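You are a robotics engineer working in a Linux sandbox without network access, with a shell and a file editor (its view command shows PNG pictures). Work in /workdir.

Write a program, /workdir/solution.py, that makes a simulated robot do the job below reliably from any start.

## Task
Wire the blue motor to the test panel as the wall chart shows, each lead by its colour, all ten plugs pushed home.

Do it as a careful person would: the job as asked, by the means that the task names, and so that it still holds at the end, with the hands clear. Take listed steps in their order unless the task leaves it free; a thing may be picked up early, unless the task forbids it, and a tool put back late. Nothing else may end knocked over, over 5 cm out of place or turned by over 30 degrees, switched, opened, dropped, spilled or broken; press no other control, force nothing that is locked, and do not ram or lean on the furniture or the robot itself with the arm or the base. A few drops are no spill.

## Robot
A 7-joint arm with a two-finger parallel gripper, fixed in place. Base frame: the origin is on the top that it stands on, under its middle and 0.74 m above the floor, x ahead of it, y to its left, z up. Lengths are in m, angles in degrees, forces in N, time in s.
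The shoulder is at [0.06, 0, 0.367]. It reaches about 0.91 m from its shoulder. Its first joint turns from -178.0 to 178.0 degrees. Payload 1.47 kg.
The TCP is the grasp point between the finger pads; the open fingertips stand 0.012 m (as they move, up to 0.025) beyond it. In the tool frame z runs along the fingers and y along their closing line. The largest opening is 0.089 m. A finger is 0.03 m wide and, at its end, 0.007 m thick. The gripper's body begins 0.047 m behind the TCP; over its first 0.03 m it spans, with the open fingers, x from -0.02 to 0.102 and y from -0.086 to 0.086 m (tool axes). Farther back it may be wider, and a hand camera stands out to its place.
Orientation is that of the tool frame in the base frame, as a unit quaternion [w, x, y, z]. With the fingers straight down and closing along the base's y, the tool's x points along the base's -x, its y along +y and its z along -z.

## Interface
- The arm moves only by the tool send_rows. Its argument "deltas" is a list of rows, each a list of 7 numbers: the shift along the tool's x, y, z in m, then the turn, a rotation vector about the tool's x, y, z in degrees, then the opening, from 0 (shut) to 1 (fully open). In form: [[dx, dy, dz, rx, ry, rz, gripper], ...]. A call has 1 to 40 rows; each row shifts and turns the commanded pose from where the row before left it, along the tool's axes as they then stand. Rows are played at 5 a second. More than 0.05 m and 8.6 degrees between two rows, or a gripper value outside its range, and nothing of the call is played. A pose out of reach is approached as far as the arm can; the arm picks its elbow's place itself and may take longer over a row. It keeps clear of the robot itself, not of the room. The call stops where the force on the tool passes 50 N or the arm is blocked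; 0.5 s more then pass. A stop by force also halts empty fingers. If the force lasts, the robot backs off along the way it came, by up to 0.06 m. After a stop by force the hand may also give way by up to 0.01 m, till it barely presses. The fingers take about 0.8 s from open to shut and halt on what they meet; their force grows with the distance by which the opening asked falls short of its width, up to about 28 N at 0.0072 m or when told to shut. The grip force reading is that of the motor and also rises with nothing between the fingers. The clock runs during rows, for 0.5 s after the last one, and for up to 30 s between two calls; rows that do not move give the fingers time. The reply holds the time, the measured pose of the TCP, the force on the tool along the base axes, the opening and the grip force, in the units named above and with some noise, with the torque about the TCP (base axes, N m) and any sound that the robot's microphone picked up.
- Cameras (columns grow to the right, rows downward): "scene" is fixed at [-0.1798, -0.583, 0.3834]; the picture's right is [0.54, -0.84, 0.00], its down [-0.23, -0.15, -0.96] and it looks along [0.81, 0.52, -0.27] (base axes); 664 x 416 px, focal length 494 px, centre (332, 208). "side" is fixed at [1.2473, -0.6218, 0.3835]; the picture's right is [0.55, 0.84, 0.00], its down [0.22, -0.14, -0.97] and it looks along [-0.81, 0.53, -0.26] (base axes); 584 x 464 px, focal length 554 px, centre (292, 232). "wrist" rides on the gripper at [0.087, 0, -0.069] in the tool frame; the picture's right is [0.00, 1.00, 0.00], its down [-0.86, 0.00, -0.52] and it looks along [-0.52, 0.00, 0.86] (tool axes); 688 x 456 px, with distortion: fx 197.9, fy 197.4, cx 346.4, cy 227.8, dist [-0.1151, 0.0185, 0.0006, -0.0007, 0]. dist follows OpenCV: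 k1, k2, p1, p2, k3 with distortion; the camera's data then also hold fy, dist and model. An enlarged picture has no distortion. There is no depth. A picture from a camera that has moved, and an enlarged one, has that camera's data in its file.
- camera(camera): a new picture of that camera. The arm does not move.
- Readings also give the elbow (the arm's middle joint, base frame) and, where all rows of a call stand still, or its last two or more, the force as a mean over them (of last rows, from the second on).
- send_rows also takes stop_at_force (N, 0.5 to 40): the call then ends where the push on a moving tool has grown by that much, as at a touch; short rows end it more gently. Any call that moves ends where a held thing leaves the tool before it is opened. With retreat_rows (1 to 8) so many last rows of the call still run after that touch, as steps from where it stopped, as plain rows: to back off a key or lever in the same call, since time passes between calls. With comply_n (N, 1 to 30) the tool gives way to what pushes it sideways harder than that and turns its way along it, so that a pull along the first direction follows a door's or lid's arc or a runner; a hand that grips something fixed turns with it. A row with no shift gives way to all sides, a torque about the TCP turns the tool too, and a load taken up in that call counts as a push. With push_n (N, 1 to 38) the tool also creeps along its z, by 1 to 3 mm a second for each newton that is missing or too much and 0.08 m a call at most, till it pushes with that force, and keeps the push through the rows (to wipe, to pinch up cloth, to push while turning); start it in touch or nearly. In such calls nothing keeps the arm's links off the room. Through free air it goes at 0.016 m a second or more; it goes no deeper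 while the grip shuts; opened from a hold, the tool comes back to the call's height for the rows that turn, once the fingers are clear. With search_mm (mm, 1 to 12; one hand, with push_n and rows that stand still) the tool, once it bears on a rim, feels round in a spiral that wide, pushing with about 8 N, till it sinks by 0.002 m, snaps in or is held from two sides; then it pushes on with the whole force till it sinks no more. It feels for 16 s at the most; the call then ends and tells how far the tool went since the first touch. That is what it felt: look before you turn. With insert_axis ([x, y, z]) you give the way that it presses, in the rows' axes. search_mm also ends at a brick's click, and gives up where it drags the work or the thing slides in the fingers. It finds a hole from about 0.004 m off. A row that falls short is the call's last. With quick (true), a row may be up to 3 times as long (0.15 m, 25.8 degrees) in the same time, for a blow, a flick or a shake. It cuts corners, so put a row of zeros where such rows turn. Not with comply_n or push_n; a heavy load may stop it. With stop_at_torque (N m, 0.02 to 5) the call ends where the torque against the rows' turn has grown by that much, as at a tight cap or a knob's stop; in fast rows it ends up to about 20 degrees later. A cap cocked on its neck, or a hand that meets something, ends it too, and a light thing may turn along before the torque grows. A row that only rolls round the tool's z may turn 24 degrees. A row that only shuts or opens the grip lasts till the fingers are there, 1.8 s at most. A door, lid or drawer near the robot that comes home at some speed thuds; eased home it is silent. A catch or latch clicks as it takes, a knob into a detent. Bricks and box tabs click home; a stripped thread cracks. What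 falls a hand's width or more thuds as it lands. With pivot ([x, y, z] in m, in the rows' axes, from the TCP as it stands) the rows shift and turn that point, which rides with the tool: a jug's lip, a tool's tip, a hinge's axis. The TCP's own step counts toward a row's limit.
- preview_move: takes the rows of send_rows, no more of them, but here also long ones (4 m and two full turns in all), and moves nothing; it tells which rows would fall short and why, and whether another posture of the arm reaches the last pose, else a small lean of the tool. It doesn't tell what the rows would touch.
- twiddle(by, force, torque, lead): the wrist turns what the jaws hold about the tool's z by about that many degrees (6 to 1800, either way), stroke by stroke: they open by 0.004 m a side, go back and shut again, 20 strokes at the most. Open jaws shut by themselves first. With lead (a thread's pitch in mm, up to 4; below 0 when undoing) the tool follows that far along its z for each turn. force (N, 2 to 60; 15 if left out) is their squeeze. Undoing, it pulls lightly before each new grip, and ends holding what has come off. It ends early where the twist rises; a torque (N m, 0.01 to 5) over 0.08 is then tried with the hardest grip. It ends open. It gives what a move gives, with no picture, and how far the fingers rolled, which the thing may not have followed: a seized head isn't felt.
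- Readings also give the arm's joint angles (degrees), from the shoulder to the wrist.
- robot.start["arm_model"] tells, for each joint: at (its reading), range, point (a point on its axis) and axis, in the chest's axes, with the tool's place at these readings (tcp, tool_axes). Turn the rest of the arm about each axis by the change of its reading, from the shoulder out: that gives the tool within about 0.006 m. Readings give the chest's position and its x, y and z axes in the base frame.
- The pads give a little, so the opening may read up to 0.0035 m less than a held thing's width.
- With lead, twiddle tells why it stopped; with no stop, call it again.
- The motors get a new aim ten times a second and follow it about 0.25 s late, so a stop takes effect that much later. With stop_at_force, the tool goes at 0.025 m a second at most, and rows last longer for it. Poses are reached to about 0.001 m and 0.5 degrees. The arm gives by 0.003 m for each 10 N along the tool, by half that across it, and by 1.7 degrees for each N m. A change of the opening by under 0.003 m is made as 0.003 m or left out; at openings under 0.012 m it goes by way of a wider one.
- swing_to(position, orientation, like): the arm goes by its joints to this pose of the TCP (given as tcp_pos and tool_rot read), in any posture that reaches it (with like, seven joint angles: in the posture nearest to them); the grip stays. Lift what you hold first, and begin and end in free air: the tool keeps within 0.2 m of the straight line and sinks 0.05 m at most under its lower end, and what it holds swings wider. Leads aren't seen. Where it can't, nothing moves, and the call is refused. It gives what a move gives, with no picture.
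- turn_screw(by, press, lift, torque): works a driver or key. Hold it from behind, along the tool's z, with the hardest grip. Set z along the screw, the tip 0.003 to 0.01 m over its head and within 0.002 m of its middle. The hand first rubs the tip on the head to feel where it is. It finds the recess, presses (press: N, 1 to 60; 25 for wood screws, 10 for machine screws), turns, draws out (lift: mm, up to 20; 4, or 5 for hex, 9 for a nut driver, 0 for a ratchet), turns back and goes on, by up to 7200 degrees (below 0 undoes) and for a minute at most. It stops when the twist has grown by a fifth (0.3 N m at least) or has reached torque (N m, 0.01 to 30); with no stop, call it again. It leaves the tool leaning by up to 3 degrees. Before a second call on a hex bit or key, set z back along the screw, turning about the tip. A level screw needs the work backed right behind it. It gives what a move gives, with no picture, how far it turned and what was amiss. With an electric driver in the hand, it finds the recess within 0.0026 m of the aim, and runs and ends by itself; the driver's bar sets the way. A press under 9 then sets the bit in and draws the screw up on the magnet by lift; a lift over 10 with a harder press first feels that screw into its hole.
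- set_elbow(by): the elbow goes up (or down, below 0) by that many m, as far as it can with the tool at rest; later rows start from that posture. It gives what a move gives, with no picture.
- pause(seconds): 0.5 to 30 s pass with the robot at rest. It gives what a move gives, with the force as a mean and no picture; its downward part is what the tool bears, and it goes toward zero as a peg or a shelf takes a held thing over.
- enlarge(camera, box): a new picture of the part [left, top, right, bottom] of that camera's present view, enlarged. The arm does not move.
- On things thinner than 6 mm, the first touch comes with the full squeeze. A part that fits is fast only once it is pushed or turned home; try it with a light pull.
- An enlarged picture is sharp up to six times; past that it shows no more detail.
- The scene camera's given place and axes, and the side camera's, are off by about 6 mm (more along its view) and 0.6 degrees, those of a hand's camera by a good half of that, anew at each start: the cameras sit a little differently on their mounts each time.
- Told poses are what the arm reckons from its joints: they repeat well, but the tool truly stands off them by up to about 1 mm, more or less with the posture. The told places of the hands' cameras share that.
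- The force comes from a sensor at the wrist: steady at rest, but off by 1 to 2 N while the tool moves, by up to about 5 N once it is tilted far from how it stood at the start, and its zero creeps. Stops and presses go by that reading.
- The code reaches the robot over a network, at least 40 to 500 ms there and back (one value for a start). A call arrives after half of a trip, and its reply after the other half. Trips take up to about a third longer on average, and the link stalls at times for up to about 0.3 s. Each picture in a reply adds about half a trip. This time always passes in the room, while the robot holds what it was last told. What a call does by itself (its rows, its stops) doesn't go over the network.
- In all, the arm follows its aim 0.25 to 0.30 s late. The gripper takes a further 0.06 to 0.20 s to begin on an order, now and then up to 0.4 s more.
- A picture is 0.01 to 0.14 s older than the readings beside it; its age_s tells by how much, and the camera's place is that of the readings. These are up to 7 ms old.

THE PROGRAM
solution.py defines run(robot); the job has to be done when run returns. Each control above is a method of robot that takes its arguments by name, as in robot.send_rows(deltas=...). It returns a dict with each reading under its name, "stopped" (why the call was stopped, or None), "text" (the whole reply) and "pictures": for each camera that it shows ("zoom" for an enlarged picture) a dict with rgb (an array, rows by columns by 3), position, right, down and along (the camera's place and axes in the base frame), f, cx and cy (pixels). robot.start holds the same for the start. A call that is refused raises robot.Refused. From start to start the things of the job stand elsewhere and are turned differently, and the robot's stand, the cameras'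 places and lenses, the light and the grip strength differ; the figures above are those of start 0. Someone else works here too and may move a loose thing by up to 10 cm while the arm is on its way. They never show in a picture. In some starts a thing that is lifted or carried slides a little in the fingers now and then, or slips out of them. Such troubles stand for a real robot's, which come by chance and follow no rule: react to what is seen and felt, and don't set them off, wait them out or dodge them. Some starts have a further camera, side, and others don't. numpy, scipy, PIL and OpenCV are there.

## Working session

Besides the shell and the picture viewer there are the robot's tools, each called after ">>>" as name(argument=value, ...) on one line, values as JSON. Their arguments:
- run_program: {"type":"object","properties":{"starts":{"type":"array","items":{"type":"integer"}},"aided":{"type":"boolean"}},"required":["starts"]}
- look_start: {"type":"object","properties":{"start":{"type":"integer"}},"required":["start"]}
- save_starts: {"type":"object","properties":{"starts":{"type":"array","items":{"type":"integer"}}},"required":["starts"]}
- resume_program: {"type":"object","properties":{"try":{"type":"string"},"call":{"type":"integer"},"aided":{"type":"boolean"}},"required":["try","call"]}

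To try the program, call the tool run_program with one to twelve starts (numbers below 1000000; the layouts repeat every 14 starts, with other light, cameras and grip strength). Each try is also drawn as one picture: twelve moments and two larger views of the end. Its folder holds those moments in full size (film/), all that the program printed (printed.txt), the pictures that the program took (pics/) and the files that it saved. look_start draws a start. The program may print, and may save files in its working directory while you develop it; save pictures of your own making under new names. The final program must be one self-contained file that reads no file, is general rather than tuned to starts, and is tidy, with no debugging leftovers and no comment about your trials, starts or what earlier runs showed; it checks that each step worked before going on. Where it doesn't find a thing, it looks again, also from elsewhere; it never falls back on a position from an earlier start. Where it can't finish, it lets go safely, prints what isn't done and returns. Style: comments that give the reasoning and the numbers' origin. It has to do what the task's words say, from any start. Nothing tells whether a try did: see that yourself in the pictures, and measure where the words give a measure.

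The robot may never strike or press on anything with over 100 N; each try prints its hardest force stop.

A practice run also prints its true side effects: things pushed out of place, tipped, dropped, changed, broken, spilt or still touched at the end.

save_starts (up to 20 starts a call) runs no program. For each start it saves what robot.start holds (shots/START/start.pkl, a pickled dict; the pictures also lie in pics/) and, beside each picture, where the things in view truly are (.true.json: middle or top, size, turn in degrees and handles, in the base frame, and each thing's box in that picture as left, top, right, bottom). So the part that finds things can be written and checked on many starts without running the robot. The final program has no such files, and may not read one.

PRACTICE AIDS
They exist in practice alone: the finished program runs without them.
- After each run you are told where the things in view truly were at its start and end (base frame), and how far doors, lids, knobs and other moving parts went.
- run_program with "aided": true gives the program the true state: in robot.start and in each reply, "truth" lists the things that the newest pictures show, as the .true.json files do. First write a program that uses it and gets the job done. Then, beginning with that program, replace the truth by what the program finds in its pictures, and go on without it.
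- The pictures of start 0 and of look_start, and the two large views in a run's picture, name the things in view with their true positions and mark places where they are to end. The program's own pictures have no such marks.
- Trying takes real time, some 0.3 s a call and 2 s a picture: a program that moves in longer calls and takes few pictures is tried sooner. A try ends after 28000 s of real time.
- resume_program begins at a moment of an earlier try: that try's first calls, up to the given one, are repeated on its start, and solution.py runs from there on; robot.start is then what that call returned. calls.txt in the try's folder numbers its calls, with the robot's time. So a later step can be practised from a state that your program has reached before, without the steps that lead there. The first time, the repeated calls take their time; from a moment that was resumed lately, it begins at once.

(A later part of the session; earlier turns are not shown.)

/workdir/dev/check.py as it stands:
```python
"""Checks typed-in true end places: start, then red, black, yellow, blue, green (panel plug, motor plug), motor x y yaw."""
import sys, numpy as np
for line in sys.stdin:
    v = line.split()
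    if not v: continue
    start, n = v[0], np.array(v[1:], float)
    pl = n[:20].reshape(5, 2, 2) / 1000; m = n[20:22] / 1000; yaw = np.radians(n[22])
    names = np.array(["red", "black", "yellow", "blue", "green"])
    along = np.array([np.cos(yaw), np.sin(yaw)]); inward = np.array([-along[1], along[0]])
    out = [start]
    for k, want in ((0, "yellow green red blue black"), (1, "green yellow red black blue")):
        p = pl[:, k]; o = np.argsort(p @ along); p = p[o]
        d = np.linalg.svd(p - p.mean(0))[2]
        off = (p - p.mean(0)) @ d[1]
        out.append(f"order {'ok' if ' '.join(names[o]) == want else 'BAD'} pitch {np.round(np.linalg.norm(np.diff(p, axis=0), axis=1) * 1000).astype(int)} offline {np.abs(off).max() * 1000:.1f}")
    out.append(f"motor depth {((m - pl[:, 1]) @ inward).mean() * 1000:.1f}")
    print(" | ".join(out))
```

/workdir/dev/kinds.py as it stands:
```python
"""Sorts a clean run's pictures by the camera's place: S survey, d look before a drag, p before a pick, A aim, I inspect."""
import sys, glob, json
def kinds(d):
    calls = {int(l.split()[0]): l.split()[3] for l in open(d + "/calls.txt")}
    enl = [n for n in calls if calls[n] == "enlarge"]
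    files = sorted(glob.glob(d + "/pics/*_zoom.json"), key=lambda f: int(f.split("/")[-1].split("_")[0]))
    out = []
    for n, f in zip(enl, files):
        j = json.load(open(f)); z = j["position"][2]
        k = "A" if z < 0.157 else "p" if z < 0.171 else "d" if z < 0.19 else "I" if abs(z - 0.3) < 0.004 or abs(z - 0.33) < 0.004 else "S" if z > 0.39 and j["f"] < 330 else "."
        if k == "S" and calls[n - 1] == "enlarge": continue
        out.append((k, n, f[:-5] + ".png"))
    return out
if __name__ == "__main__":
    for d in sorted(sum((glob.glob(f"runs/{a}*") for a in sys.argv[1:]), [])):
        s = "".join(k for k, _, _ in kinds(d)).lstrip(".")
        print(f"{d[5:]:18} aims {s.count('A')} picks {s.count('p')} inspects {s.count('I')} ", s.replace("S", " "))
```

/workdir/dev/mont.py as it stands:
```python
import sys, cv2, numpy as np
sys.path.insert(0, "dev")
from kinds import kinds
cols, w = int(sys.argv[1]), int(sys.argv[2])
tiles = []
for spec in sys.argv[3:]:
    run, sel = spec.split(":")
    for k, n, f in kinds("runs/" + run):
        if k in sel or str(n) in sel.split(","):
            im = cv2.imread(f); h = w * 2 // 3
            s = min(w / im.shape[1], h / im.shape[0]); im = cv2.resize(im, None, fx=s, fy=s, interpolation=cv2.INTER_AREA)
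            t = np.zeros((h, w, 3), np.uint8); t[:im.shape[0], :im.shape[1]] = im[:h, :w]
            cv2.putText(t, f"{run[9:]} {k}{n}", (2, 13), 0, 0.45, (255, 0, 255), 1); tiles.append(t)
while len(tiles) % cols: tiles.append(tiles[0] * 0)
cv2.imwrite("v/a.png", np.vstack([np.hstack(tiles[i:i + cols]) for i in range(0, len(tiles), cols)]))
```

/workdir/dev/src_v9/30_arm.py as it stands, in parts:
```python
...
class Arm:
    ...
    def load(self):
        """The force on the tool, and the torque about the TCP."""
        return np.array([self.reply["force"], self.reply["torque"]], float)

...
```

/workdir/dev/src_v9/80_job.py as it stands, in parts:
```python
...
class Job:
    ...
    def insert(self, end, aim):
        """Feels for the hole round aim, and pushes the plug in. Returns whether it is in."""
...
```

>>> run_program(starts=[5024,5025,70003,70005,70009,70011,70013,420002,420004,420008,840005,840013], aided=false)

```text
start 5024: the program ran to its end; ended at 636 s after 384 calls; force stops 0; side effects: none; picture: runs/027_start5024/film.png
truly, at the start (base frame, m): red test lead middle [0.499, 0.269, 0.003]; red plug middle [0.342, 0.096, 0.006], turned -91.0 degrees; red plug middle [0.655, 0.442, 0.006], turned -72.0 degrees; black test lead middle [0.414, 0.298, 0.004]; black plug middle [0.243, 0.14, 0.006], turned -85.0 degrees; black plug middle [0.567, 0.472, 0.007], turned 59.0 degrees; yellow test lead middle [0.512, 0.391, 0.003]; yellow plug middle [0.329, 0.246, 0.006], turned -79.0 degrees; yellow plug middle [0.694, 0.536, 0.006], turned -150.0 degrees; blue test lead middle [0.333, 0.383, 0.003]; blue plug middle [0.186, 0.202, 0.006], turned -131.0 degrees; blue plug middle [0.48, 0.564, 0.006], turned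 -70.0 degrees; green test lead middle [0.37, 0.508, 0.003]; green plug middle [0.217, 0.332, 0.006], turned -98.0 degrees; green plug middle [0.523, 0.684, 0.006], turned -61.0 degrees
truly, at the end (base frame, m): red test lead middle [0.371, 0.399, 0.037]; red plug middle [0.197, 0.406, 0.062], turned -88.0 degrees; red plug middle [0.398, 0.552, 0.062], turned -114.0 degrees; black test lead middle [0.407, 0.434, 0.036]; black plug middle [0.24, 0.459, 0.062], turned 114.0 degrees; black plug middle [0.422, 0.576, 0.062], turned -64.0 degrees; yellow test lead middle [0.336, 0.37, 0.036]; yellow plug middle [0.155, 0.353, 0.062], turned 67.0 degrees; yellow plug middle [0.373, 0.528, 0.062], turned -106.0 degrees; blue test lead middle [0.378, 0.442, 0.031]; blue plug middle [0.219, 0.432, 0.062], turned -125.0 degrees; blue plug middle [0.446, 0.6, 0.062], turned -135.0 degrees; green test lead middle [0.349, 0.387, 0.026]; green plug middle [0.176, 0.379, 0.062], turned 92.0 degrees; green plug middle [0.349, 0.504, 0.062], turned 45.0 degrees; rewound blue motor middle [0.327, 0.622, 0.07], turned 45.0 degrees
All ten plugs are home.

start 5025: the program ran to its end; ended at 1267 s after 824 calls; force stops 0; side effects: none; picture: runs/027_start5025/film.png
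truly, at the start (base frame, m): red test lead middle [0.46, 0.181, 0.003]; red plug middle [0.292, 0.019, 0.006], turned -95.0 degrees; red plug middle [0.628, 0.342, 0.006], turned -76.0 degrees; black test lead middle [0.422, 0.207, 0.003]; black plug middle [0.258, 0.041, 0.006], turned -71.0 degrees; black plug middle [0.587, 0.372, 0.006], turned -83.0 degrees; yellow test lead middle [0.461, 0.299, 0.003]; yellow plug middle [0.31, 0.121, 0.006], turned -68.0 degrees; yellow plug middle [0.612, 0.476, 0.006], turned -102.0 degrees; blue test lead middle [0.359, 0.253, 0.003]; blue plug middle [0.201, 0.082, 0.006], turned -134.0 degrees; blue plug middle [0.517, 0.425, 0.006], turned -73.0 degrees; green test lead middle [0.412, 0.346, 0.003]; green plug middle [0.254, 0.174, 0.006], turned -100.0 degrees; green plug middle [0.568, 0.518, 0.006], turned -63.0 degrees; grey test panel middle [0.209, 0.331, 0.07], turned 44.0 degrees
truly, at the end (base frame, m): red test lead middle [0.434, 0.277, 0.039]; red plug middle [0.269, 0.268, 0.062], turned 51.0 degrees; red plug middle [0.455, 0.444, 0.062], turned 47.0 degrees; black test lead middle [0.448, 0.3, 0.033]; black plug middle [0.318, 0.315, 0.062], turned -133.0 degrees; black plug middle [0.478, 0.469, 0.062], turned 47.0 degrees; yellow test lead middle [0.4, 0.263, 0.033]; yellow plug middle [0.22, 0.221, 0.062], turned 44.0 degrees; yellow plug middle [0.432, 0.419, 0.062], turned 47.0 degrees; blue test lead middle [0.462, 0.323, 0.033]; blue plug middle [0.294, 0.291, 0.062], turned 46.0 degrees; blue plug middle [0.501, 0.494, 0.062], turned -127.0 degrees; green test lead middle [0.408, 0.25, 0.032]; green plug middle [0.245, 0.244, 0.062], turned 53.0 degrees; green plug middle [0.41, 0.394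, 0.062], turned 48.0 degrees; rewound blue motor middle [0.381, 0.51, 0.07], turned 48.0 degrees
All ten plugs are home.

start 70003: the program ran to its end; ended at 795 s after 469 calls; force stops 0; side effects: none; picture: runs/027_start70003/film.png
truly, at the start (base frame, m): red test lead middle [0.644, -0.147, 0.003]; red plug middle [0.411, -0.136, 0.006], turned -141.0 degrees; red plug middle [0.876, -0.157, 0.006], turned -122.0 degrees; black test lead middle [0.503, -0.103, 0.003]; black plug middle [0.273, -0.095, 0.006], turned -86.0 degrees; black plug middle [0.735, -0.125, 0.006], turned 76.0 degrees; yellow test lead middle [0.592, -0.051, 0.004]; yellow plug middle [0.362, -0.072, 0.006], turned -90.0 degrees; yellow plug middle [0.824, -0.041, 0.006], turned -164.0 degrees; blue test lead middle [0.51, -0.068, 0.004]; blue plug middle [0.291, -0.14, 0.006], turned 93.0 degrees; blue plug middle [0.74, -0.033, 0.006], turned -78.0 degrees; green test lead middle [0.642, 0.012, 0.003]; green plug middle [0.411, -0.014, 0.006], turned -141.0 degrees; green plug middle [0.874, 0.039, 0.006], turned -104.0 degrees; grey test panel middle [0.402, 0.119, 0.07], turned 8.0 degrees
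truly, at the end (base frame, m): red test lead middle [0.554, -0.075, 0.038]; red plug middle [0.414, 0.033, 0.062], turned 22.0 degrees; red plug middle [0.68, 0.028, 0.062], turned -179.0 degrees; black test lead middle [0.578, -0.057, 0.028]; black plug middle [0.481, 0.042, 0.062], turned 14.0 degrees; black plug middle [0.714, 0.032, 0.062], turned -125.0 degrees; yellow test lead middle [0.511, -0.06, 0.031]; yellow plug middle [0.347, 0.023, 0.062], turned 19.0 degrees; yellow plug middle [0.647, 0.023, 0.062], turned 7.0 degrees; blue test lead middle [0.589, -0.047, 0.032]; blue plug middle [0.448, 0.037, 0.062], turned 7.0 degrees; blue plug middle [0.748, 0.036, 0.062], turned -174.0 degrees; green test lead middle [0.528, -0.071, 0.029]; green plug middle [0.381, 0.028, 0.062], turned 29.0 degrees; green plug middle [0.613, 0.019, 0.062], turned -157.0 degrees; rewound blue motor middle [0.668, 0.126, 0.07], turned 7.0 degrees
All ten plugs are home.

start 70005: the program ran to its end; ended at 1063 s after 535 calls; force stops 0; side effects: none; picture: runs/027_start70005/film.png
truly, at the start (base frame, m): red test lead middle [0.5, 0.349, 0.003]; red plug middle [0.329, 0.191, 0.006], turned 165.0 degrees; red plug middle [0.672, 0.506, 0.006], turned -90.0 degrees; black test lead middle [0.394, 0.281, 0.003]; black plug middle [0.236, 0.11, 0.006], turned -70.0 degrees; black plug middle [0.553, 0.452, 0.006], turned -80.0 degrees; yellow test lead middle [0.475, 0.43, 0.003]; yellow plug middle [0.316, 0.259, 0.006], turned -71.0 degrees; yellow plug middle [0.634, 0.601, 0.006], turned -104.0 degrees; blue test lead middle [0.316, 0.331, 0.003]; blue plug middle [0.161, 0.158, 0.006], turned -134.0 degrees; blue plug middle [0.471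, 0.505, 0.006], turned -72.0 degrees; green test lead middle [0.343, 0.421, 0.003]; green plug middle [0.181, 0.253, 0.006], turned -101.0 degrees; green plug middle [0.505, 0.589, 0.006], turned -64.0 degrees; grey test panel middle [0.124, 0.364, 0.07], turned 38.0 degrees
truly, at the end (base frame, m): red test lead middle [0.347, 0.331, 0.036]; red plug middle [0.183, 0.31, 0.062], turned 173.0 degrees; red plug middle [0.366, 0.502, 0.062], turned 83.0 degrees; black test lead middle [0.384, 0.363, 0.029]; black plug middle [0.232, 0.357, 0.062], turned 99.0 degrees; black plug middle [0.39, 0.526, 0.062], turned 44.0 degrees; yellow test lead middle [0.309, 0.316, 0.035]; yellow plug middle [0.135, 0.263, 0.062], turned 45.0 degrees; yellow plug middle [0.342, 0.478, 0.062], turned 44.0 degrees; blue test lead middle [0.369, 0.373, 0.028]; blue plug middle [0.208, 0.334, 0.062], turned 45.0 degrees; blue plug middle [0.415, 0.55, 0.062], turned 13.0 degrees; green test lead middle [0.326, 0.322, 0.041]; green plug middle [0.159, 0.286, 0.062], turned 44.0 degrees; green plug middle [0.317, 0.455, 0.062], turned 44.0 degrees; rewound blue motor middle [0.296, 0.572, 0.07], turned 44.0 degrees
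All ten plugs are home.

start 70009: the program ran to its end; ended at 1057 s after 567 calls; force stops 0; side effects: none; picture: runs/027_start70009/film.png
truly, at the start (base frame, m): red test lead middle [0.301, -0.521, 0.003]; red plug middle [0.138, -0.355, 0.006], turned 176.0 degrees; red plug middle [0.465, -0.687, 0.006], turned -165.0 degrees; black test lead middle [0.239, -0.387, 0.003]; black plug middle [0.072, -0.224, 0.006], turned 172.0 degrees; black plug middle [0.39, -0.563, 0.006], turned 152.0 degrees; yellow test lead middle [0.351, -0.472, 0.003]; yellow plug middle [0.192, -0.302, 0.006], turned -170.0 degrees; yellow plug middle [0.509, -0.643, 0.006], turned 153.0 degrees; blue test lead middle [0.353, -0.353, 0.003]; blue plug middle [0.22, -0.162, 0.006], turned 73.0 degrees; blue plug middle [0.487, -0.544, 0.006], turned -170.0 degrees; green test lead middle [0.479, -0.388, 0.003]; green plug middle [0.308, -0.231, 0.006], turned 145.0 degrees; green plug middle [0.663, -0.531, 0.006], turned -165.0 degrees; grey test panel middle [0.37, -0.148, 0.07], turned -45.0 degrees
truly, at the end (base frame, m): red test lead middle [0.308, -0.372, 0.034]; red plug middle [0.308, -0.209, 0.062], turned -10.0 degrees; red plug middle [0.478, -0.403, 0.062], turned -23.0 degrees; black test lead middle [0.338, -0.413, 0.03]; black plug middle [0.356, -0.257, 0.062], turned 91.0 degrees; black plug middle [0.495, -0.433, 0.062], turned -126.0 degrees; yellow test lead middle [0.293, -0.336, 0.03]; yellow plug middle [0.26, -0.161, 0.062], turned -44.0 degrees; yellow plug middle [0.46, -0.374, 0.062], turned -88.0 degrees; blue test lead middle [0.342, -0.398, 0.032]; blue plug middle [0.332, -0.233, 0.062], turned -43.0 degrees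; blue plug middle [0.513, -0.462, 0.062], turned -68.0 degrees; green test lead middle [0.281, -0.334, 0.027]; green plug middle [0.284, -0.185, 0.062], turned 115.0 degrees; green plug middle [0.443, -0.345, 0.062], turned -59.0 degrees; rewound blue motor middle [0.562, -0.352, 0.07], turned -59.0 degrees
All ten plugs are home.

start 70011: the program ran to its end; ended at 943 s after 498 calls; force stops 0; side effects: none; picture: runs/027_start70011/film.png
truly, at the start (base frame, m): red test lead middle [0.624, -0.24, 0.003]; red plug middle [0.392, -0.247, 0.006], turned -137.0 degrees; red plug middle [0.857, -0.233, 0.006], turned -118.0 degrees; black test lead middle [0.437, -0.196, 0.003]; black plug middle [0.204, -0.189, 0.006], turned -118.0 degrees; black plug middle [0.67, -0.204, 0.006], turned -130.0 degrees; yellow test lead middle [0.658, -0.098, 0.003]; yellow plug middle [0.441, -0.039, 0.006], turned -101.0 degrees; yellow plug middle [0.871, -0.157, 0.006], turned -92.0 degrees; blue test lead middle [0.479, -0.152, 0.003]; blue plug middle [0.246, -0.153, 0.006], turned 170.0 degrees; blue plug middle [0.712, -0.152, 0.006], turned -112.0 degrees; green test lead middle [0.562, -0.1, 0.004]; green plug middle [0.332, -0.066, 0.006], turned -172.0 degrees; green plug middle [0.793, -0.122, 0.006], turned -82.0 degrees; grey test panel middle [0.408, 0.102, 0.07], turned 0.0 degrees
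truly, at the end (base frame, m): red test lead middle [0.529, -0.123, 0.036]; red plug middle [0.409, 0.014, 0.062], turned 14.0 degrees; red plug middle [0.669, -0.058, 0.062], turned 104.0 degrees; black test lead middle [0.579, -0.129, 0.035]; black plug middle [0.477, 0.015, 0.062], turned 52.0 degrees; black plug middle [0.704, -0.057, 0.062], turned -168.0 degrees; yellow test lead middle [0.488, -0.108, 0.032]; yellow plug middle [0.341, 0.014, 0.062], turned 154.0 degrees; yellow plug middle [0.636, -0.058, 0.062], turned -174.0 degrees; blue test lead middle [0.586, -0.111, 0.04]; blue plug middle [0.443, 0.015, 0.062], turned 171.0 degrees; blue plug middle [0.737, -0.057, 0.062], turned -180.0 degrees; green test lead middle [0.496, -0.123, 0.028]; green plug middle [0.375, 0.014, 0.062], turned 0.0 degrees; green plug middle [0.602, -0.058, 0.062], turned -13.0 degrees; rewound blue motor middle [0.668, 0.041, 0.07], turned 0.0 degrees
All ten plugs are home.

start 70013: the program ran to its end; ended at 1067 s after 613 calls; force stops 1, the hardest at 50 N; side effects: none; picture: runs/027_start70013/film.png
truly, at the start (base frame, m): red test lead middle [0.46, 0.181, 0.003]; red plug middle [0.292, 0.019, 0.006], turned -95.0 degrees; red plug middle [0.628, 0.342, 0.006], turned -76.0 degrees; black test lead middle [0.422, 0.207, 0.003]; black plug middle [0.258, 0.041, 0.006], turned -71.0 degrees; black plug middle [0.587, 0.372, 0.006], turned -83.0 degrees; yellow test lead middle [0.461, 0.299, 0.003]; yellow plug middle [0.31, 0.121, 0.006], turned -68.0 degrees; yellow plug middle [0.612, 0.476, 0.006], turned -102.0 degrees; blue test lead middle [0.359, 0.253, 0.003]; blue plug middle [0.201, 0.082, 0.006], turned -134.0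 degrees; blue plug middle [0.517, 0.425, 0.006], turned -73.0 degrees; green test lead middle [0.412, 0.346, 0.003]; green plug middle [0.254, 0.174, 0.006], turned -100.0 degrees; green plug middle [0.568, 0.518, 0.006], turned -63.0 degrees
truly, at the end (base frame, m): red test lead middle [0.434, 0.278, 0.037]; red plug middle [0.269, 0.268, 0.062], turned 153.0 degrees; red plug middle [0.455, 0.444, 0.062], turned 48.0 degrees; black test lead middle [0.468, 0.309, 0.033]; black plug middle [0.318, 0.315, 0.062], turned 136.0 degrees; black plug middle [0.478, 0.469, 0.062], turned 48.0 degrees; yellow test lead middle [0.396, 0.251, 0.038]; yellow plug middle [0.22, 0.221, 0.062], turned 78.0 degrees; yellow plug middle [0.433, 0.419, 0.062], turned 47.0 degrees; blue test lead middle [0.43, 0.324, 0.045]; blue plug middle [0.294, 0.291, 0.062], turned 44.0 degrees; blue plug middle [0.501, 0.494, 0.062], turned -133.0 degrees; green test lead middle [0.416, 0.272, 0.031]; green plug middle [0.245, 0.244, 0.062], turned 65.0 degrees; green plug middle [0.41, 0.394, 0.062], turned 47.0 degrees; rewound blue motor middle [0.382, 0.51, 0.07], turned 48.0 degrees
All ten plugs are home.

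start 420002: the program ran to its end; ended at 792 s after 483 calls; force stops 0; side effects: none; picture: runs/027_start420002/film.png
truly, at the start (base frame, m): red test lead middle [0.334, -0.502, 0.003]; red plug middle [0.16, -0.347, 0.006], turned -180.0 degrees; red plug middle [0.508, -0.656, 0.006], turned -161.0 degrees; black test lead middle [0.259, -0.389, 0.003]; black plug middle [0.093, -0.226, 0.006], turned -161.0 degrees; black plug middle [0.424, -0.553, 0.006], turned -173.0 degrees; yellow test lead middle [0.372, -0.368, 0.004]; yellow plug middle [0.163, -0.266, 0.006], turned 62.0 degrees; yellow plug middle [0.554, -0.507, 0.006], turned -140.0 degrees; blue test lead middle [0.3, -0.288, 0.003]; blue plug middle [0.109, -0.155, 0.006], turned 143.0 degrees; blue plug middle [0.491, -0.421, 0.006], turned -156.0 degrees; green test lead middle [0.39, -0.399, 0.003]; green plug middle [0.218, -0.245, 0.006], turned -131.0 degrees; green plug middle [0.564, -0.552, 0.006], turned -133.0 degrees; grey test panel middle [0.32, -0.156, 0.07], turned -37.0 degrees
truly, at the end (base frame, m): red test lead middle [0.316, -0.383, 0.037]; red plug middle [0.267, -0.225, 0.062], turned -24.0 degrees; red plug middle [0.493, -0.379, 0.062], turned 52.0 degrees; black test lead middle [0.352, -0.416, 0.029]; black plug middle [0.321, -0.266, 0.062], turned 9.0 degrees; black plug middle [0.519, -0.401, 0.062], turned -157.0 degrees; yellow test lead middle [0.283, -0.345, 0.036]; yellow plug middle [0.213, -0.184, 0.062], turned -37.0 degrees; yellow plug middle [0.468, -0.356, 0.062], turned -42.0 degrees; blue test lead middle [0.363, -0.406, 0.031]; blue plug middle [0.294, -0.246, 0.062], turned -27.0 degrees; blue plug middle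 [0.544, -0.424, 0.062], turned -97.0 degrees; green test lead middle [0.275, -0.355, 0.031]; green plug middle [0.24, -0.204, 0.062], turned 19.0 degrees; green plug middle [0.443, -0.334, 0.062], turned 163.0 degrees; rewound blue motor middle [0.559, -0.304, 0.07], turned -42.0 degrees
All ten plugs are home.

start 420004: the program ran to its end; ended at 711 s after 439 calls; force stops 0; side effects: none; picture: runs/027_start420004/film.png
truly, at the start (base frame, m): red test lead middle [0.501, 0.375, 0.003]; red plug middle [0.342, 0.205, 0.006], turned -92.0 degrees; red plug middle [0.66, 0.545, 0.006], turned -73.0 degrees; black test lead middle [0.283, 0.309, 0.004]; black plug middle [0.163, 0.116, 0.007], turned -45.0 degrees; black plug middle [0.384, 0.517, 0.006], turned 144.0 degrees; yellow test lead middle [0.46, 0.417, 0.003]; yellow plug middle [0.288, 0.26, 0.006], turned -77.0 degrees; yellow plug middle [0.632, 0.574, 0.006], turned -112.0 degrees; blue test lead middle [0.344, 0.366, 0.004]; blue plug middle [0.168, 0.215, 0.006], turned -77.0 degrees; blue plug middle [0.519, 0.519, 0.006], turned -53.0 degrees; green test lead middle [0.388, 0.464, 0.003]; green plug middle [0.218, 0.308, 0.006], turned -40.0 degrees; green plug middle [0.562, 0.618, 0.006], turned -48.0 degrees; grey test panel middle [0.147, 0.445, 0.07], turned 37.0 degrees
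truly, at the end (base frame, m): red test lead middle [0.35, 0.388, 0.038]; red plug middle [0.199, 0.376, 0.062], turned 97.0 degrees; red plug middle [0.373, 0.571, 0.062], turned 180.0 degrees; black test lead middle [0.372, 0.407, 0.031]; black plug middle [0.253, 0.416, 0.062], turned -144.0 degrees; black plug middle [0.402, 0.588, 0.062], turned 30.0 degrees; yellow test lead middle [0.308, 0.367, 0.045]; yellow plug middle [0.145, 0.335, 0.062], turned 143.0 degrees; yellow plug middle [0.344, 0.554, 0.062], turned 2.0 degrees; blue test lead middle [0.386, 0.422, 0.034]; blue plug middle [0.226, 0.396, 0.062], turned 88.0 degrees; blue plug middle [0.431, 0.605, 0.062], turned 30.0 degrees; green test lead middle [0.325, 0.38, 0.031]; green plug middle [0.172, 0.355, 0.062], turned 54.0 degrees; green plug middle [0.314, 0.537, 0.062], turned 30.0 degrees; rewound blue motor middle [0.322, 0.656, 0.07], turned 30.0 degrees
All ten plugs are home.

start 420008: the program ran to its end; ended at 831 s after 485 calls; force stops 0; side effects: none; picture: runs/027_start420008/film.png
truly, at the start (base frame, m): red test lead middle [0.549, -0.232, 0.004]; red plug middle [0.324, -0.29, 0.006], turned 109.0 degrees; red plug middle [0.78, -0.221, 0.006], turned -94.0 degrees; black test lead middle [0.464, -0.227, 0.003]; black plug middle [0.232, -0.244, 0.006], turned 170.0 degrees; black plug middle [0.692, -0.186, 0.007], turned 19.0 degrees; yellow test lead middle [0.596, -0.165, 0.003]; yellow plug middle [0.364, -0.188, 0.006], turned -122.0 degrees; yellow plug middle [0.828, -0.142, 0.006], turned -152.0 degrees; blue test lead middle [0.421, -0.16, 0.003]; blue plug middle [0.188, -0.166, 0.006], turned -166.0 degrees; blue plug middle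 [0.653, -0.141, 0.006], turned -113.0 degrees; green test lead middle [0.564, -0.095, 0.003]; green plug middle [0.331, -0.103, 0.006], turned -145.0 degrees; green plug middle [0.797, -0.087, 0.006], turned -108.0 degrees; grey test panel middle [0.35, 0.042, 0.07], turned 5.0 degrees
truly, at the end (base frame, m): red test lead middle [0.499, -0.164, 0.033]; red plug middle [0.358, -0.045, 0.062], turned 5.0 degrees; red plug middle [0.622, -0.082, 0.062], turned 3.0 degrees; black test lead middle [0.531, -0.165, 0.029]; black plug middle [0.426, -0.039, 0.062], turned 56.0 degrees; black plug middle [0.656, -0.08, 0.062], turned -142.0 degrees; yellow test lead middle [0.451, -0.156, 0.034]; yellow plug middle [0.29, -0.051, 0.062], turned 5.0 degrees; yellow plug middle [0.588, -0.083, 0.062], turned -18.0 degrees; blue test lead middle [0.533, -0.151, 0.029]; blue plug middle [0.392, -0.042, 0.062], turned 6.0 degrees; blue plug middle [0.69, -0.078, 0.062], turned -12.0 degrees; green test lead middle [0.468, -0.161, 0.034]; green plug middle [0.324, -0.048, 0.062], turned 36.0 degrees; green plug middle [0.554, -0.085, 0.062], turned -164.0 degrees; rewound blue motor middle [0.616, 0.017, 0.07], turned 3.0 degrees
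All ten plugs are home.

start 840005: the program ran to its end; ended at 731 s after 428 calls; force stops 0; side effects: none; picture: runs/027_start840005/film.png
truly, at the start (base frame, m): red test lead middle [0.5, 0.349, 0.003]; red plug middle [0.329, 0.191, 0.006], turned 165.0 degrees; red plug middle [0.672, 0.506, 0.006], turned -90.0 degrees; black test lead middle [0.394, 0.281, 0.003]; black plug middle [0.236, 0.11, 0.006], turned -70.0 degrees; black plug middle [0.553, 0.452, 0.006], turned -80.0 degrees; yellow test lead middle [0.475, 0.43, 0.003]; yellow plug middle [0.316, 0.259, 0.006], turned -71.0 degrees; yellow plug middle [0.634, 0.601, 0.006], turned -104.0 degrees; blue test lead middle [0.316, 0.331, 0.003]; blue plug middle [0.161, 0.158, 0.006], turned -134.0 degrees; blue plug middle [0.471, 0.505, 0.006], turned -72.0 degrees; green test lead middle [0.343, 0.421, 0.003]; green plug middle [0.181, 0.253, 0.006], turned -101.0 degrees; green plug middle [0.505, 0.589, 0.006], turned -64.0 degrees; grey test panel middle [0.124, 0.364, 0.07], turned 38.0 degrees
truly, at the end (base frame, m): red test lead middle [0.352, 0.334, 0.038]; red plug middle [0.186, 0.32, 0.062], turned 64.0 degrees; red plug middle [0.366, 0.502, 0.062], turned -161.0 degrees; black test lead middle [0.389, 0.369, 0.034]; black plug middle [0.232, 0.37, 0.062], turned 90.0 degrees; black plug middle [0.39, 0.526, 0.062], turned -30.0 degrees; yellow test lead middle [0.316, 0.31, 0.041]; yellow plug middle [0.14, 0.269, 0.062], turned 48.0 degrees; yellow plug middle [0.342, 0.478, 0.062], turned -1.0 degrees; blue test lead middle [0.383, 0.377, 0.038]; blue plug middle [0.209, 0.345, 0.062], turned -144.0 degrees; blue plug middle [0.415,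 0.55, 0.062], turned -58.0 degrees; green test lead middle [0.328, 0.313, 0.032]; green plug middle [0.163, 0.295, 0.062], turned 48.0 degrees; green plug middle [0.317, 0.455, 0.062], turned 39.0 degrees; rewound blue motor middle [0.296, 0.572, 0.07], turned 44.0 degrees
All ten plugs are home.

start 840013: the program ran to its end; ended at 977 s after 483 calls; force stops 0; side effects: none; picture: runs/027_start840013/film.png
truly, at the start (base frame, m): red test lead middle [0.46, 0.181, 0.003]; red plug middle [0.292, 0.019, 0.006], turned -95.0 degrees; red plug middle [0.628, 0.342, 0.006], turned -76.0 degrees; black test lead middle [0.422, 0.207, 0.003]; black plug middle [0.258, 0.041, 0.006], turned -71.0 degrees; black plug middle [0.587, 0.372, 0.006], turned -83.0 degrees; yellow test lead middle [0.461, 0.299, 0.003]; yellow plug middle [0.31, 0.121, 0.006], turned -68.0 degrees; yellow plug middle [0.612, 0.476, 0.006], turned -102.0 degrees; blue test lead middle [0.359, 0.253, 0.003]; blue plug middle [0.201, 0.082, 0.006], turned -134.0 degrees; blue plug middle [0.517, 0.425, 0.006], turned -73.0 degrees; green test lead middle [0.412, 0.346, 0.003]; green plug middle [0.254, 0.174, 0.006], turned -100.0 degrees; green plug middle [0.568, 0.518, 0.006], turned -63.0 degrees; grey test panel middle [0.209, 0.331, 0.07], turned 44.0 degrees
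truly, at the end (base frame, m): red test lead middle [0.434, 0.278, 0.037]; red plug middle [0.269, 0.268, 0.062], turned 74.0 degrees; red plug middle [0.456, 0.444, 0.062], turned 48.0 degrees; black test lead middle [0.469, 0.309, 0.031]; black plug middle [0.318, 0.315, 0.062], turned 112.0 degrees; black plug middle [0.478, 0.469, 0.062], turned 47.0 degrees; yellow test lead middle [0.397, 0.258, 0.032]; yellow plug middle [0.22, 0.221, 0.062], turned 44.0 degrees; yellow plug middle [0.433, 0.419, 0.062], turned 21.0 degrees; blue test lead middle [0.447, 0.321, 0.032]; blue plug middle [0.294, 0.291, 0.062], turned 53.0 degrees; blue plug middle [0.501, 0.494, 0.062], turned 48.0 degrees; green test lead middle [0.416, 0.266, 0.031]; green plug middle [0.245, 0.244, 0.062], turned 53.0 degrees; green plug middle [0.41, 0.394, 0.062], turned 48.0 degrees; rewound blue motor middle [0.382, 0.51, 0.07], turned 48.0 degrees
All ten plugs are home.
```

```bash
cd /workdir && python3 dev/check.py <<'EOF'
5024 197 406 398 552 240 459 422 576 155 353 373 528 219 432 446 600 176 379 349 504 327 622 45
5025 269 268 455 444 318 315 478 469 220 221 432 419 294 291 501 494 245 244 410 394 381 510 48
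70003 414 33 680 28 481 42 714 32 347 23 647 23 448 37 748 36 381 28 613 19 668 126 7
70005 183 310 366 502 232 357 390 526 135 263 342 478 208 334 415 550 159 286 317 455 296 572 44
70009 308 -209 478 -403 356 -257 495 -433 260 -161 460 -374 332 -233 513 -462 284 -185 443 -345 562 -352 -59
70011 409 14 669 -58 477 15 704 -57 341 14 636 -58 443 15 737 -57 375 14 602 -58 668 41 0
70013 269 268 455 444 318 315 478 469 220 221 433 419 294 291 501 494 245 244 410 394 382 510 48
420002 267 -225 493 -379 321 -266 519 -401 213 -184 468 -356 294 -246 544 -424 240 -204 443 -334 559 -304 -42
420004 199 376 373 571 253 416 402 588 145 335 344 554 226 396 431 605 172 355 314 537 322 656 30
420008 358 -45 622 -82 426 -39 656 -80 290 -51 588 -83 392 -42 690 -78 324 -48 554 -85 616 17 3
840005 186 320 366 502 232 370 390 526 140 269 342 478 209 345 415 550 163 295 317 455 296 572 44
840013 269 268 456 444 318 315 478 469 220 221 433 419 294 291 501 494 245 244 410 394 382 510 48
EOF
python3 dev/kinds.py 027; awk 'NF>4' runs/027_start70013/calls.txt | head; ls runs/027_start70013/film; python3 - <<'EOF'
import sys; sys.path.insert(0,'/workdir/dev')
from kinds import kinds
print(" ".join(f"{k}{n}" for k,n,_ in kinds("/workdir/runs/027_start70013") if k!="."))
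EOF
grep -h "limit at" runs/020_start61/trace.txt | cut -c1-600
```

```text
5024 | order ok pitch [33 34 34 34] offline 0.4 | order ok pitch [34 35 34 34] offline 0.3 | motor depth 99.4
5025 | order ok pitch [34 34 34 34] offline 0.4 | order ok pitch [33 34 34 34] offline 0.3 | motor depth 99.3
70003 | order ok pitch [34 33 34 33] offline 0.4 | order ok pitch [34 33 34 34] offline 0.4 | motor depth 99.2
70005 | order ok pitch [33 34 35 33] offline 0.3 | order ok pitch [34 34 34 35] offline 0.6 | motor depth 98.8
70009 | order ok pitch [34 34 34 34] offline 0.0 | order ok pitch [34 34 34 34] offline 0.4 | motor depth 98.6
70011 | order ok pitch [34 34 34 34] offline 0.4 | order ok pitch [34 33 35 33] offline 0.4 | motor depth 98.6
70013 | order ok pitch [34 34 34 34] offline 0.4 | order ok pitch [34 33 34 34] offline 0.3 | motor depth 98.7
420002 | order ok pitch [34 34 34 34] offline 0.3 | order ok pitch [33 34 34 34] offline 0.4 | motor depth 99.5
420004 | order ok pitch [34 34 34 34] offline 0.3 | order ok pitch [34 34 34 34] offline 0.2 | motor depth 99.0
420008 | order ok pitch [34 34 34 34] offline 0.0 | order ok pitch [34 34 34 34] offline 0.4 | motor depth 98.8
840005 | order ok pitch [35 34 34 34] offline 0.3 | order ok pitch [34 34 34 35] offline 0.6 | motor depth 98.8
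840013 | order ok pitch [34 34 34 34] offline 0.4 | order ok pitch [34 34 33 34] offline 0.3 | motor depth 98.9
027_start420002    aims 10 picks 10 inspects 2   d d d  pA d pA pA d d pA pA pA pA pA pA pAII
027_start420004    aims 10 picks 12 inspects 2   d pA pA p p d pA d pA pA pA pA pA pA pAII
027_start420008    aims 10 picks 10 inspects 2   d d pA d d pA pA d d pA pA pA pA d pA pA pAII
027_start5024      aims 10 picks 10 inspects 2   pA  pA pA pA pA pA pA pA pA pAII
027_start5025      aims 12 picks 12 inspects 2   d d d pA d d pA pA d d d pA pA d d pA pA d pA pA pA pA pAII
027_start70003     aims 10 picks 10 inspects 2   d d pA  d d pA d pA d pA pA pA pA pA pA pAII
027_start70005     aims 10 picks 10 inspects 2   d pA d d pA pA d d d d d d d pA pA pA pA pA pA pAII
027_start70009     aims 10 picks 10 inspects 2   d  d d pA d d pA pA d d d d d d pA pA d pA pA pA pA pAII
027_start70011     aims 10 picks 10 inspects 2   d  pA d d d d d pA pA pA pA d pA pA pA pA pAII
027_start70013     aims 10 picks 12 inspects 2   d d d pA d d d d d pA pA d pA pA p p d d d d d pA pA pA pA pAII
027_start840005    aims 10 picks 10 inspects 2   d pA d d pA pA pA pA pA pA pA pA pAII
027_start840013    aims 10 picks 12 inspects 2    d pA d d p p d pA pA pA pA d pA pA pA pA pAII
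00_0s.png
01_35s.png
02_79s.png
03_126s.png
04_177s.png
05_250s.png
06_346s.png
07_490s.png
08_675s.png
09_793s.png
10_926s.png
11_1067s.png
S21 d26 S39 d45 S58 d64 S77 p82 A92 S107 d112 S124 d129 S142 d147 S158 d163 S176 d181 S193 p198 A208 S224 p229 A240 S255 d260 S272 p277 A287 S305 p311 A322 S337 p342 S349 p354 S361 d366 S377 d382 S393 d398 S405 d410 S417 d422 S434 p439 A449 S474 p480 A490 S506 p511 A521 S540 p546 A556 S573 p578 A588 I611 I613
624 send_rows {'stop_at_force': 4} 1 t 1192.9 [0.2719, 0.1349, 0.0304] F [0.4, -0.2, -0.5] gap 0.0176 J [32.8, 19.0, -0.7, 168.9, -1.4, -7.9, -25.6] STOP stopped in row 1: the force on the tool passed its limit at 50 N (the readings are from after the stop); the commanded pose is now the measured one []
```

View /workdir/runs/027_start70013/film.png

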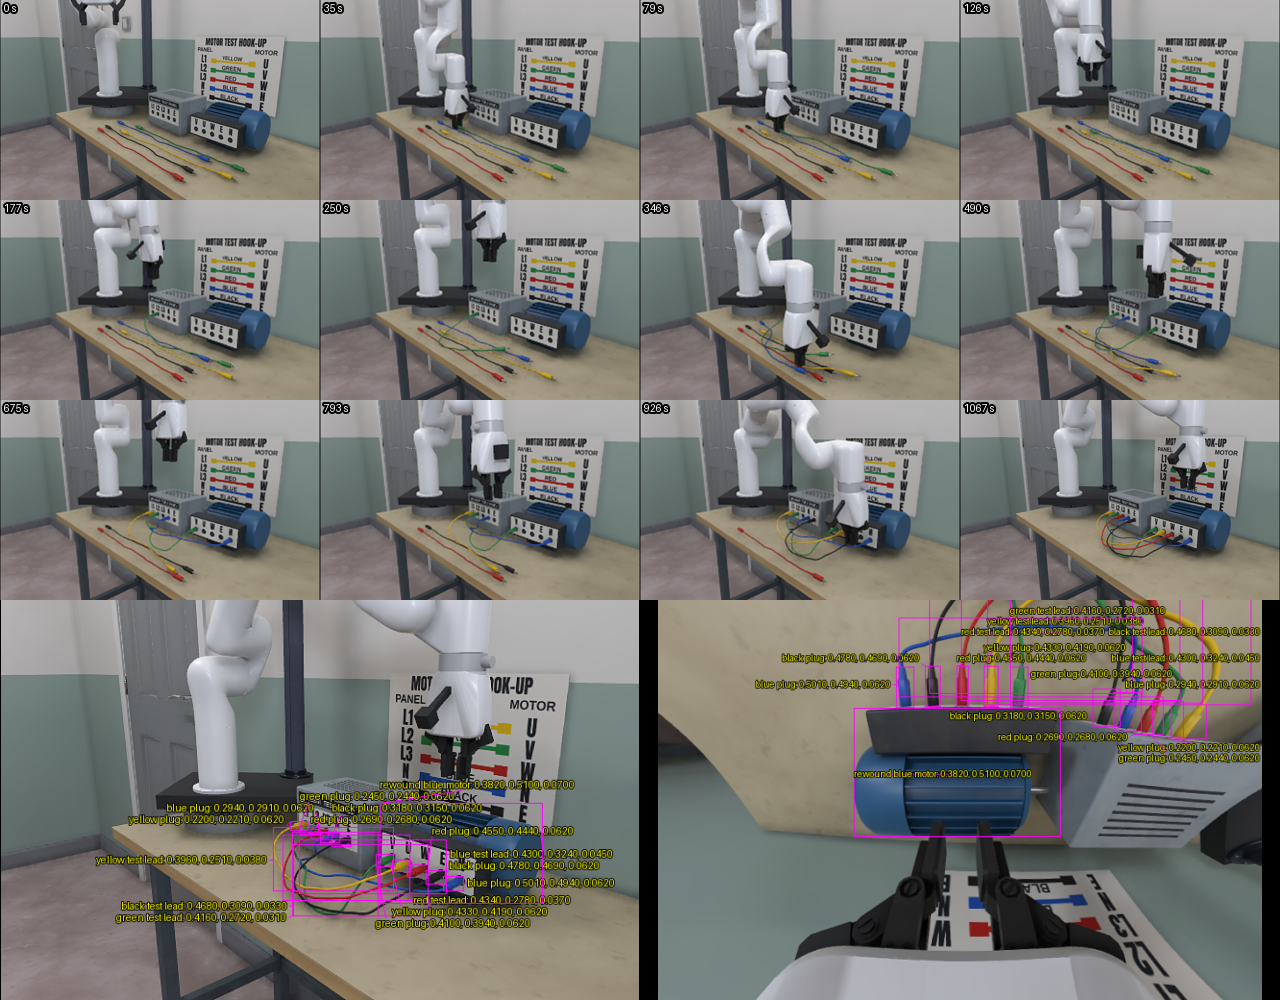

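```bash
cd /workdir && python3 - <<'EOF'
import sys, json; sys.path.insert(0,'/workdir/dev')
from kinds import kinds
d="/workdir/runs/027_start70013"
t={int(l.split()[0]):float(l.split()[1]) for l in open(d+"/calls.txt")}
K=[k for k in kinds(d) if k[0]!="."]
for (k,n,f),(k2,n2,_) in zip(K,K[1:]):
    if k in "dp": print(k,n,' '.join(f"{t[i]-t[i-1]:.1f}" for i in range(n+1,n2)))
K=[k for k in kinds("/workdir/runs/027_start5025") if k[0]!="."]
print(" ".join(f"{k}{n}" for k,n,_ in K))
print([(n,json.load(open(f[:-4]+".json"))["position"][:2]) for k,n,f in K if k=="p"])
EOF
python3 dev/mont.py 6 240 027_start5025:pA
```

```text
d 26 1.0 1.0 2.6 1.4 0.8 1.2 3.3 1.2 1.1 9.1 1.8 3.1
d 45 1.7 1.0 3.0 0.9 0.8 0.9 1.2 3.2 1.2 1.0 9.1 2.8
d 64 1.6 1.2 3.0 0.8 0.8 0.8 1.2 2.5 1.2 1.1 9.0 2.7
p 82 1.2 2.7 1.3 0.9 1.2 4.1 3.2 1.9 1.9
d 112 1.5 1.0 2.6 0.9 0.9 1.3 5.6 1.3 1.3 9.2 3.3
d 129 1.4 1.2 2.6 0.8 0.9 1.2 3.2 1.6 1.1 9.1 1.3 3.5
d 147 1.2 2.9 1.1 0.8 1.3 2.5 1.2 1.0 9.0 2.3
d 163 2.1 1.0 2.6 0.9 0.8 1.2 9.6 3.6 1.4 9.1 1.4 2.9
d 181 1.1 1.0 2.7 0.8 0.8 1.2 4.5 1.2 1.3 9.1 2.9
p 198 1.4 2.6 0.9 0.8 1.2 4.1 1.8 1.9 1.9
p 229 1.4 1.1 2.6 0.9 0.8 1.2 4.2 8.2 1.8 2.0
d 260 1.3 2.9 1.3 0.8 1.2 5.8 1.2 1.0 8.9 1.7 3.0
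p 277 1.4 2.6 0.8 1.4 1.2 4.2 3.5 1.8 1.9
p 311 1.3 1.0 2.6 0.8 0.9 1.2 4.1 3.4 1.9 1.9
p 342 1.2 2.6 0.9 0.8 9.3 2.4
p 354 1.4 2.6 0.8 0.8 9.3 2.4
d 366 1.2 2.8 1.2 0.9 1.2 4.4 1.2 1.1 8.8 2.9
d 382 1.4 2.7 0.8 0.9 1.2 2.5 1.2 1.0 9.1 2.6
d 398 1.6 2.0 1.4 1.4 8.7 2.6
d 410 1.4 2.3 1.3 1.4 8.7 2.9
d 422 1.4 3.0 1.3 0.8 1.2 2.4 1.5 1.2 8.8 1.5 2.9
p 439 1.3 2.6 0.9 0.8 1.2 4.2 4.5 1.8 1.9
p 480 1.3 2.6 0.8 0.8 1.2 4.2 10.1 1.8 1.9
p 511 1.2 2.6 0.8 0.9 1.3 4.1 3.7 1.9 1.9
p 546 1.3 2.6 0.8 0.8 1.2 4.2 8.1 1.9 1.9
p 578 1.2 2.8 0.8 0.8 1.2 4.1 5.9 1.8 1.9
S21 d26 S38 d43 S55 d61 S73 p79 A89 S107 d112 S123 d128 S139 p144 A155 S178 p183 A193 S215 d220 S231 d236 S247 d252 S263 p268 A278 S397 p402 A412 S544 d549 S560 d566 S578 p583 A593 S611 p616 A626 S642 d648 S661 p667 A677 S694 p700 A710 S730 p735 A745 S760 p766 A776 S791 p796 A806 I822 I824
[(79, [0.3623, 0.2813]), (144, [0.5222, 0.3242]), (183, [0.4495, 0.3325]), (268, [0.3755, 0.1629]), (402, [0.3764, 0.1633]), (583, [0.4188, 0.1604]), (616, [0.5436, 0.3925]), (667, [0.2976, 0.2317]), (700, [0.327, 0.123]), (735, [0.5009, 0.2859]), (766, [0.3677, 0.0946]), (796, [0.5422, 0.2577])]
```

View /workdir/v/a.png

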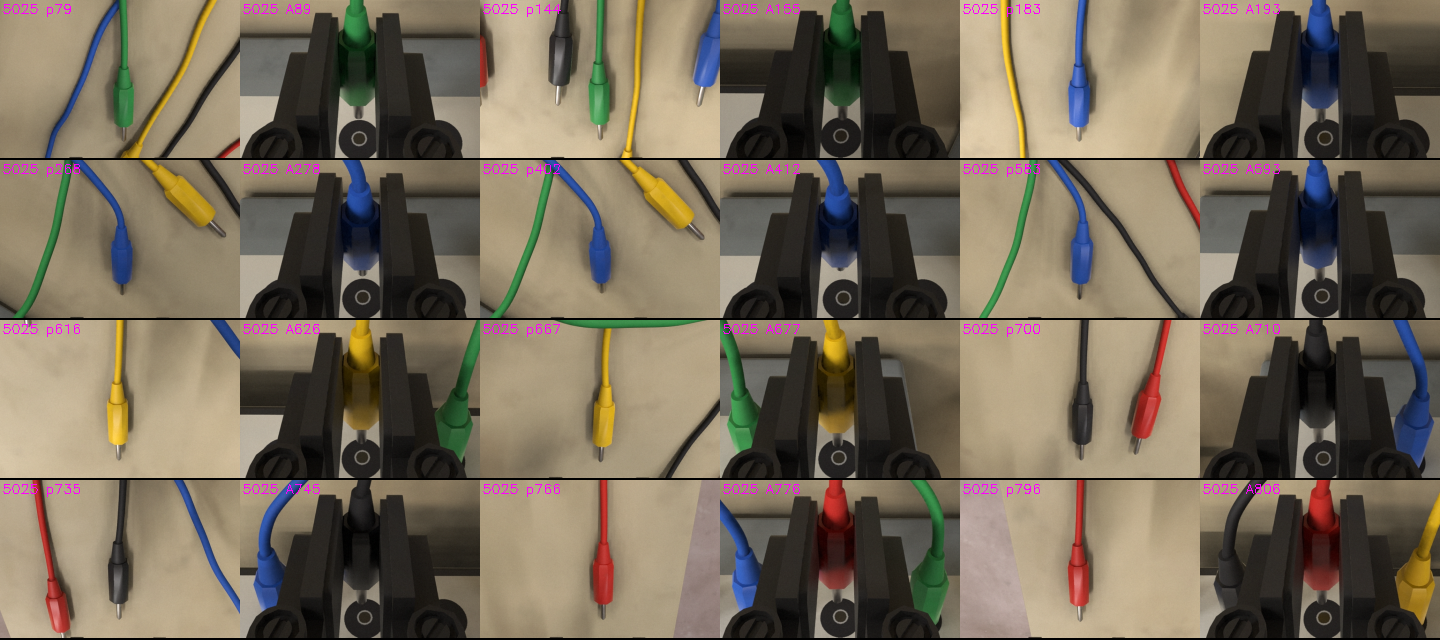

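```bash
cd /workdir && cmp solution.py dev/solution_v9.py && cat > solution.py <<'EOF'
def run(robot):
    print(robot.start.get("stopped"), robot.start.get("tcp_pos"), robot.start.get("force"), robot.start.get("finger_gap"))
EOF
python3 dev/mont.py 3 420 027_start70013:342,354,366,382,398,410
```

```text
(no output)
```

>>> resume_program(try="027_start70013", call=401)

```text
start 70013: the program ran to its end; ended at 717 s after 0 calls; force stops 0; side effects: hk black lead b is still touched; picture: runs/028_start70013/film.png
truly, at the start (base frame, m): red test lead middle [0.46, 0.181, 0.003]; red plug middle [0.292, 0.019, 0.006], turned -95.0 degrees; red plug middle [0.628, 0.342, 0.006], turned -76.0 degrees; black test lead middle [0.422, 0.207, 0.003]; black plug middle [0.258, 0.041, 0.006], turned -71.0 degrees; black plug middle [0.587, 0.372, 0.006], turned -83.0 degrees; yellow test lead middle [0.461, 0.299, 0.003]; yellow plug middle [0.31, 0.121, 0.006], turned -68.0 degrees; yellow plug middle [0.612, 0.476, 0.006], turned -102.0 degrees; blue test lead middle [0.359, 0.253, 0.003]; blue plug middle [0.201, 0.082, 0.006], turned -134.0 degrees; blue plug middle [0.517, 0.425, 0.006], turned -73.0 degrees; green test lead middle [0.412, 0.346, 0.003]; green plug middle [0.254, 0.174, 0.006], turned -100.0 degrees; green plug middle [0.568, 0.518, 0.006], turned -63.0 degrees
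truly, at the end (base frame, m): red test lead middle [0.461, 0.18, 0.003]; red plug middle [0.292, 0.019, 0.007], turned -47.0 degrees; red plug middle [0.628, 0.342, 0.007], turned -44.0 degrees; black test lead middle [0.422, 0.207, 0.003]; black plug middle [0.258, 0.041, 0.007], turned -45.0 degrees; black plug middle [0.585, 0.374, 0.007], turned 148.0 degrees; yellow test lead middle [0.407, 0.229, 0.017]; yellow plug middle [0.22, 0.221, 0.062], turned -48.0 degrees; yellow plug middle [0.595, 0.355, 0.007], turned -53.0 degrees; blue test lead middle [0.43, 0.323, 0.051]; blue plug middle [0.294, 0.291, 0.062], turned 44.0 degrees; blue plug middle [0.501, 0.494, 0.062], turned -133.0 degrees; green test lead middle [0.419, 0.269, 0.046]; green plug middle [0.245, 0.244, 0.062], turned 79.0 degrees; green plug middle [0.41, 0.394, 0.062], turned 48.0 degrees; rewound blue motor middle [0.382, 0.51, 0.07], turned 48.0 degrees
stopped in row 4: the force on the tool changed by as much as was asked; the commanded pose now lies on the row's line, as far along as the tool got [0.5962, 0.3539, 0.0366] [0.4, 0.1, 0.6] 0.0189
```

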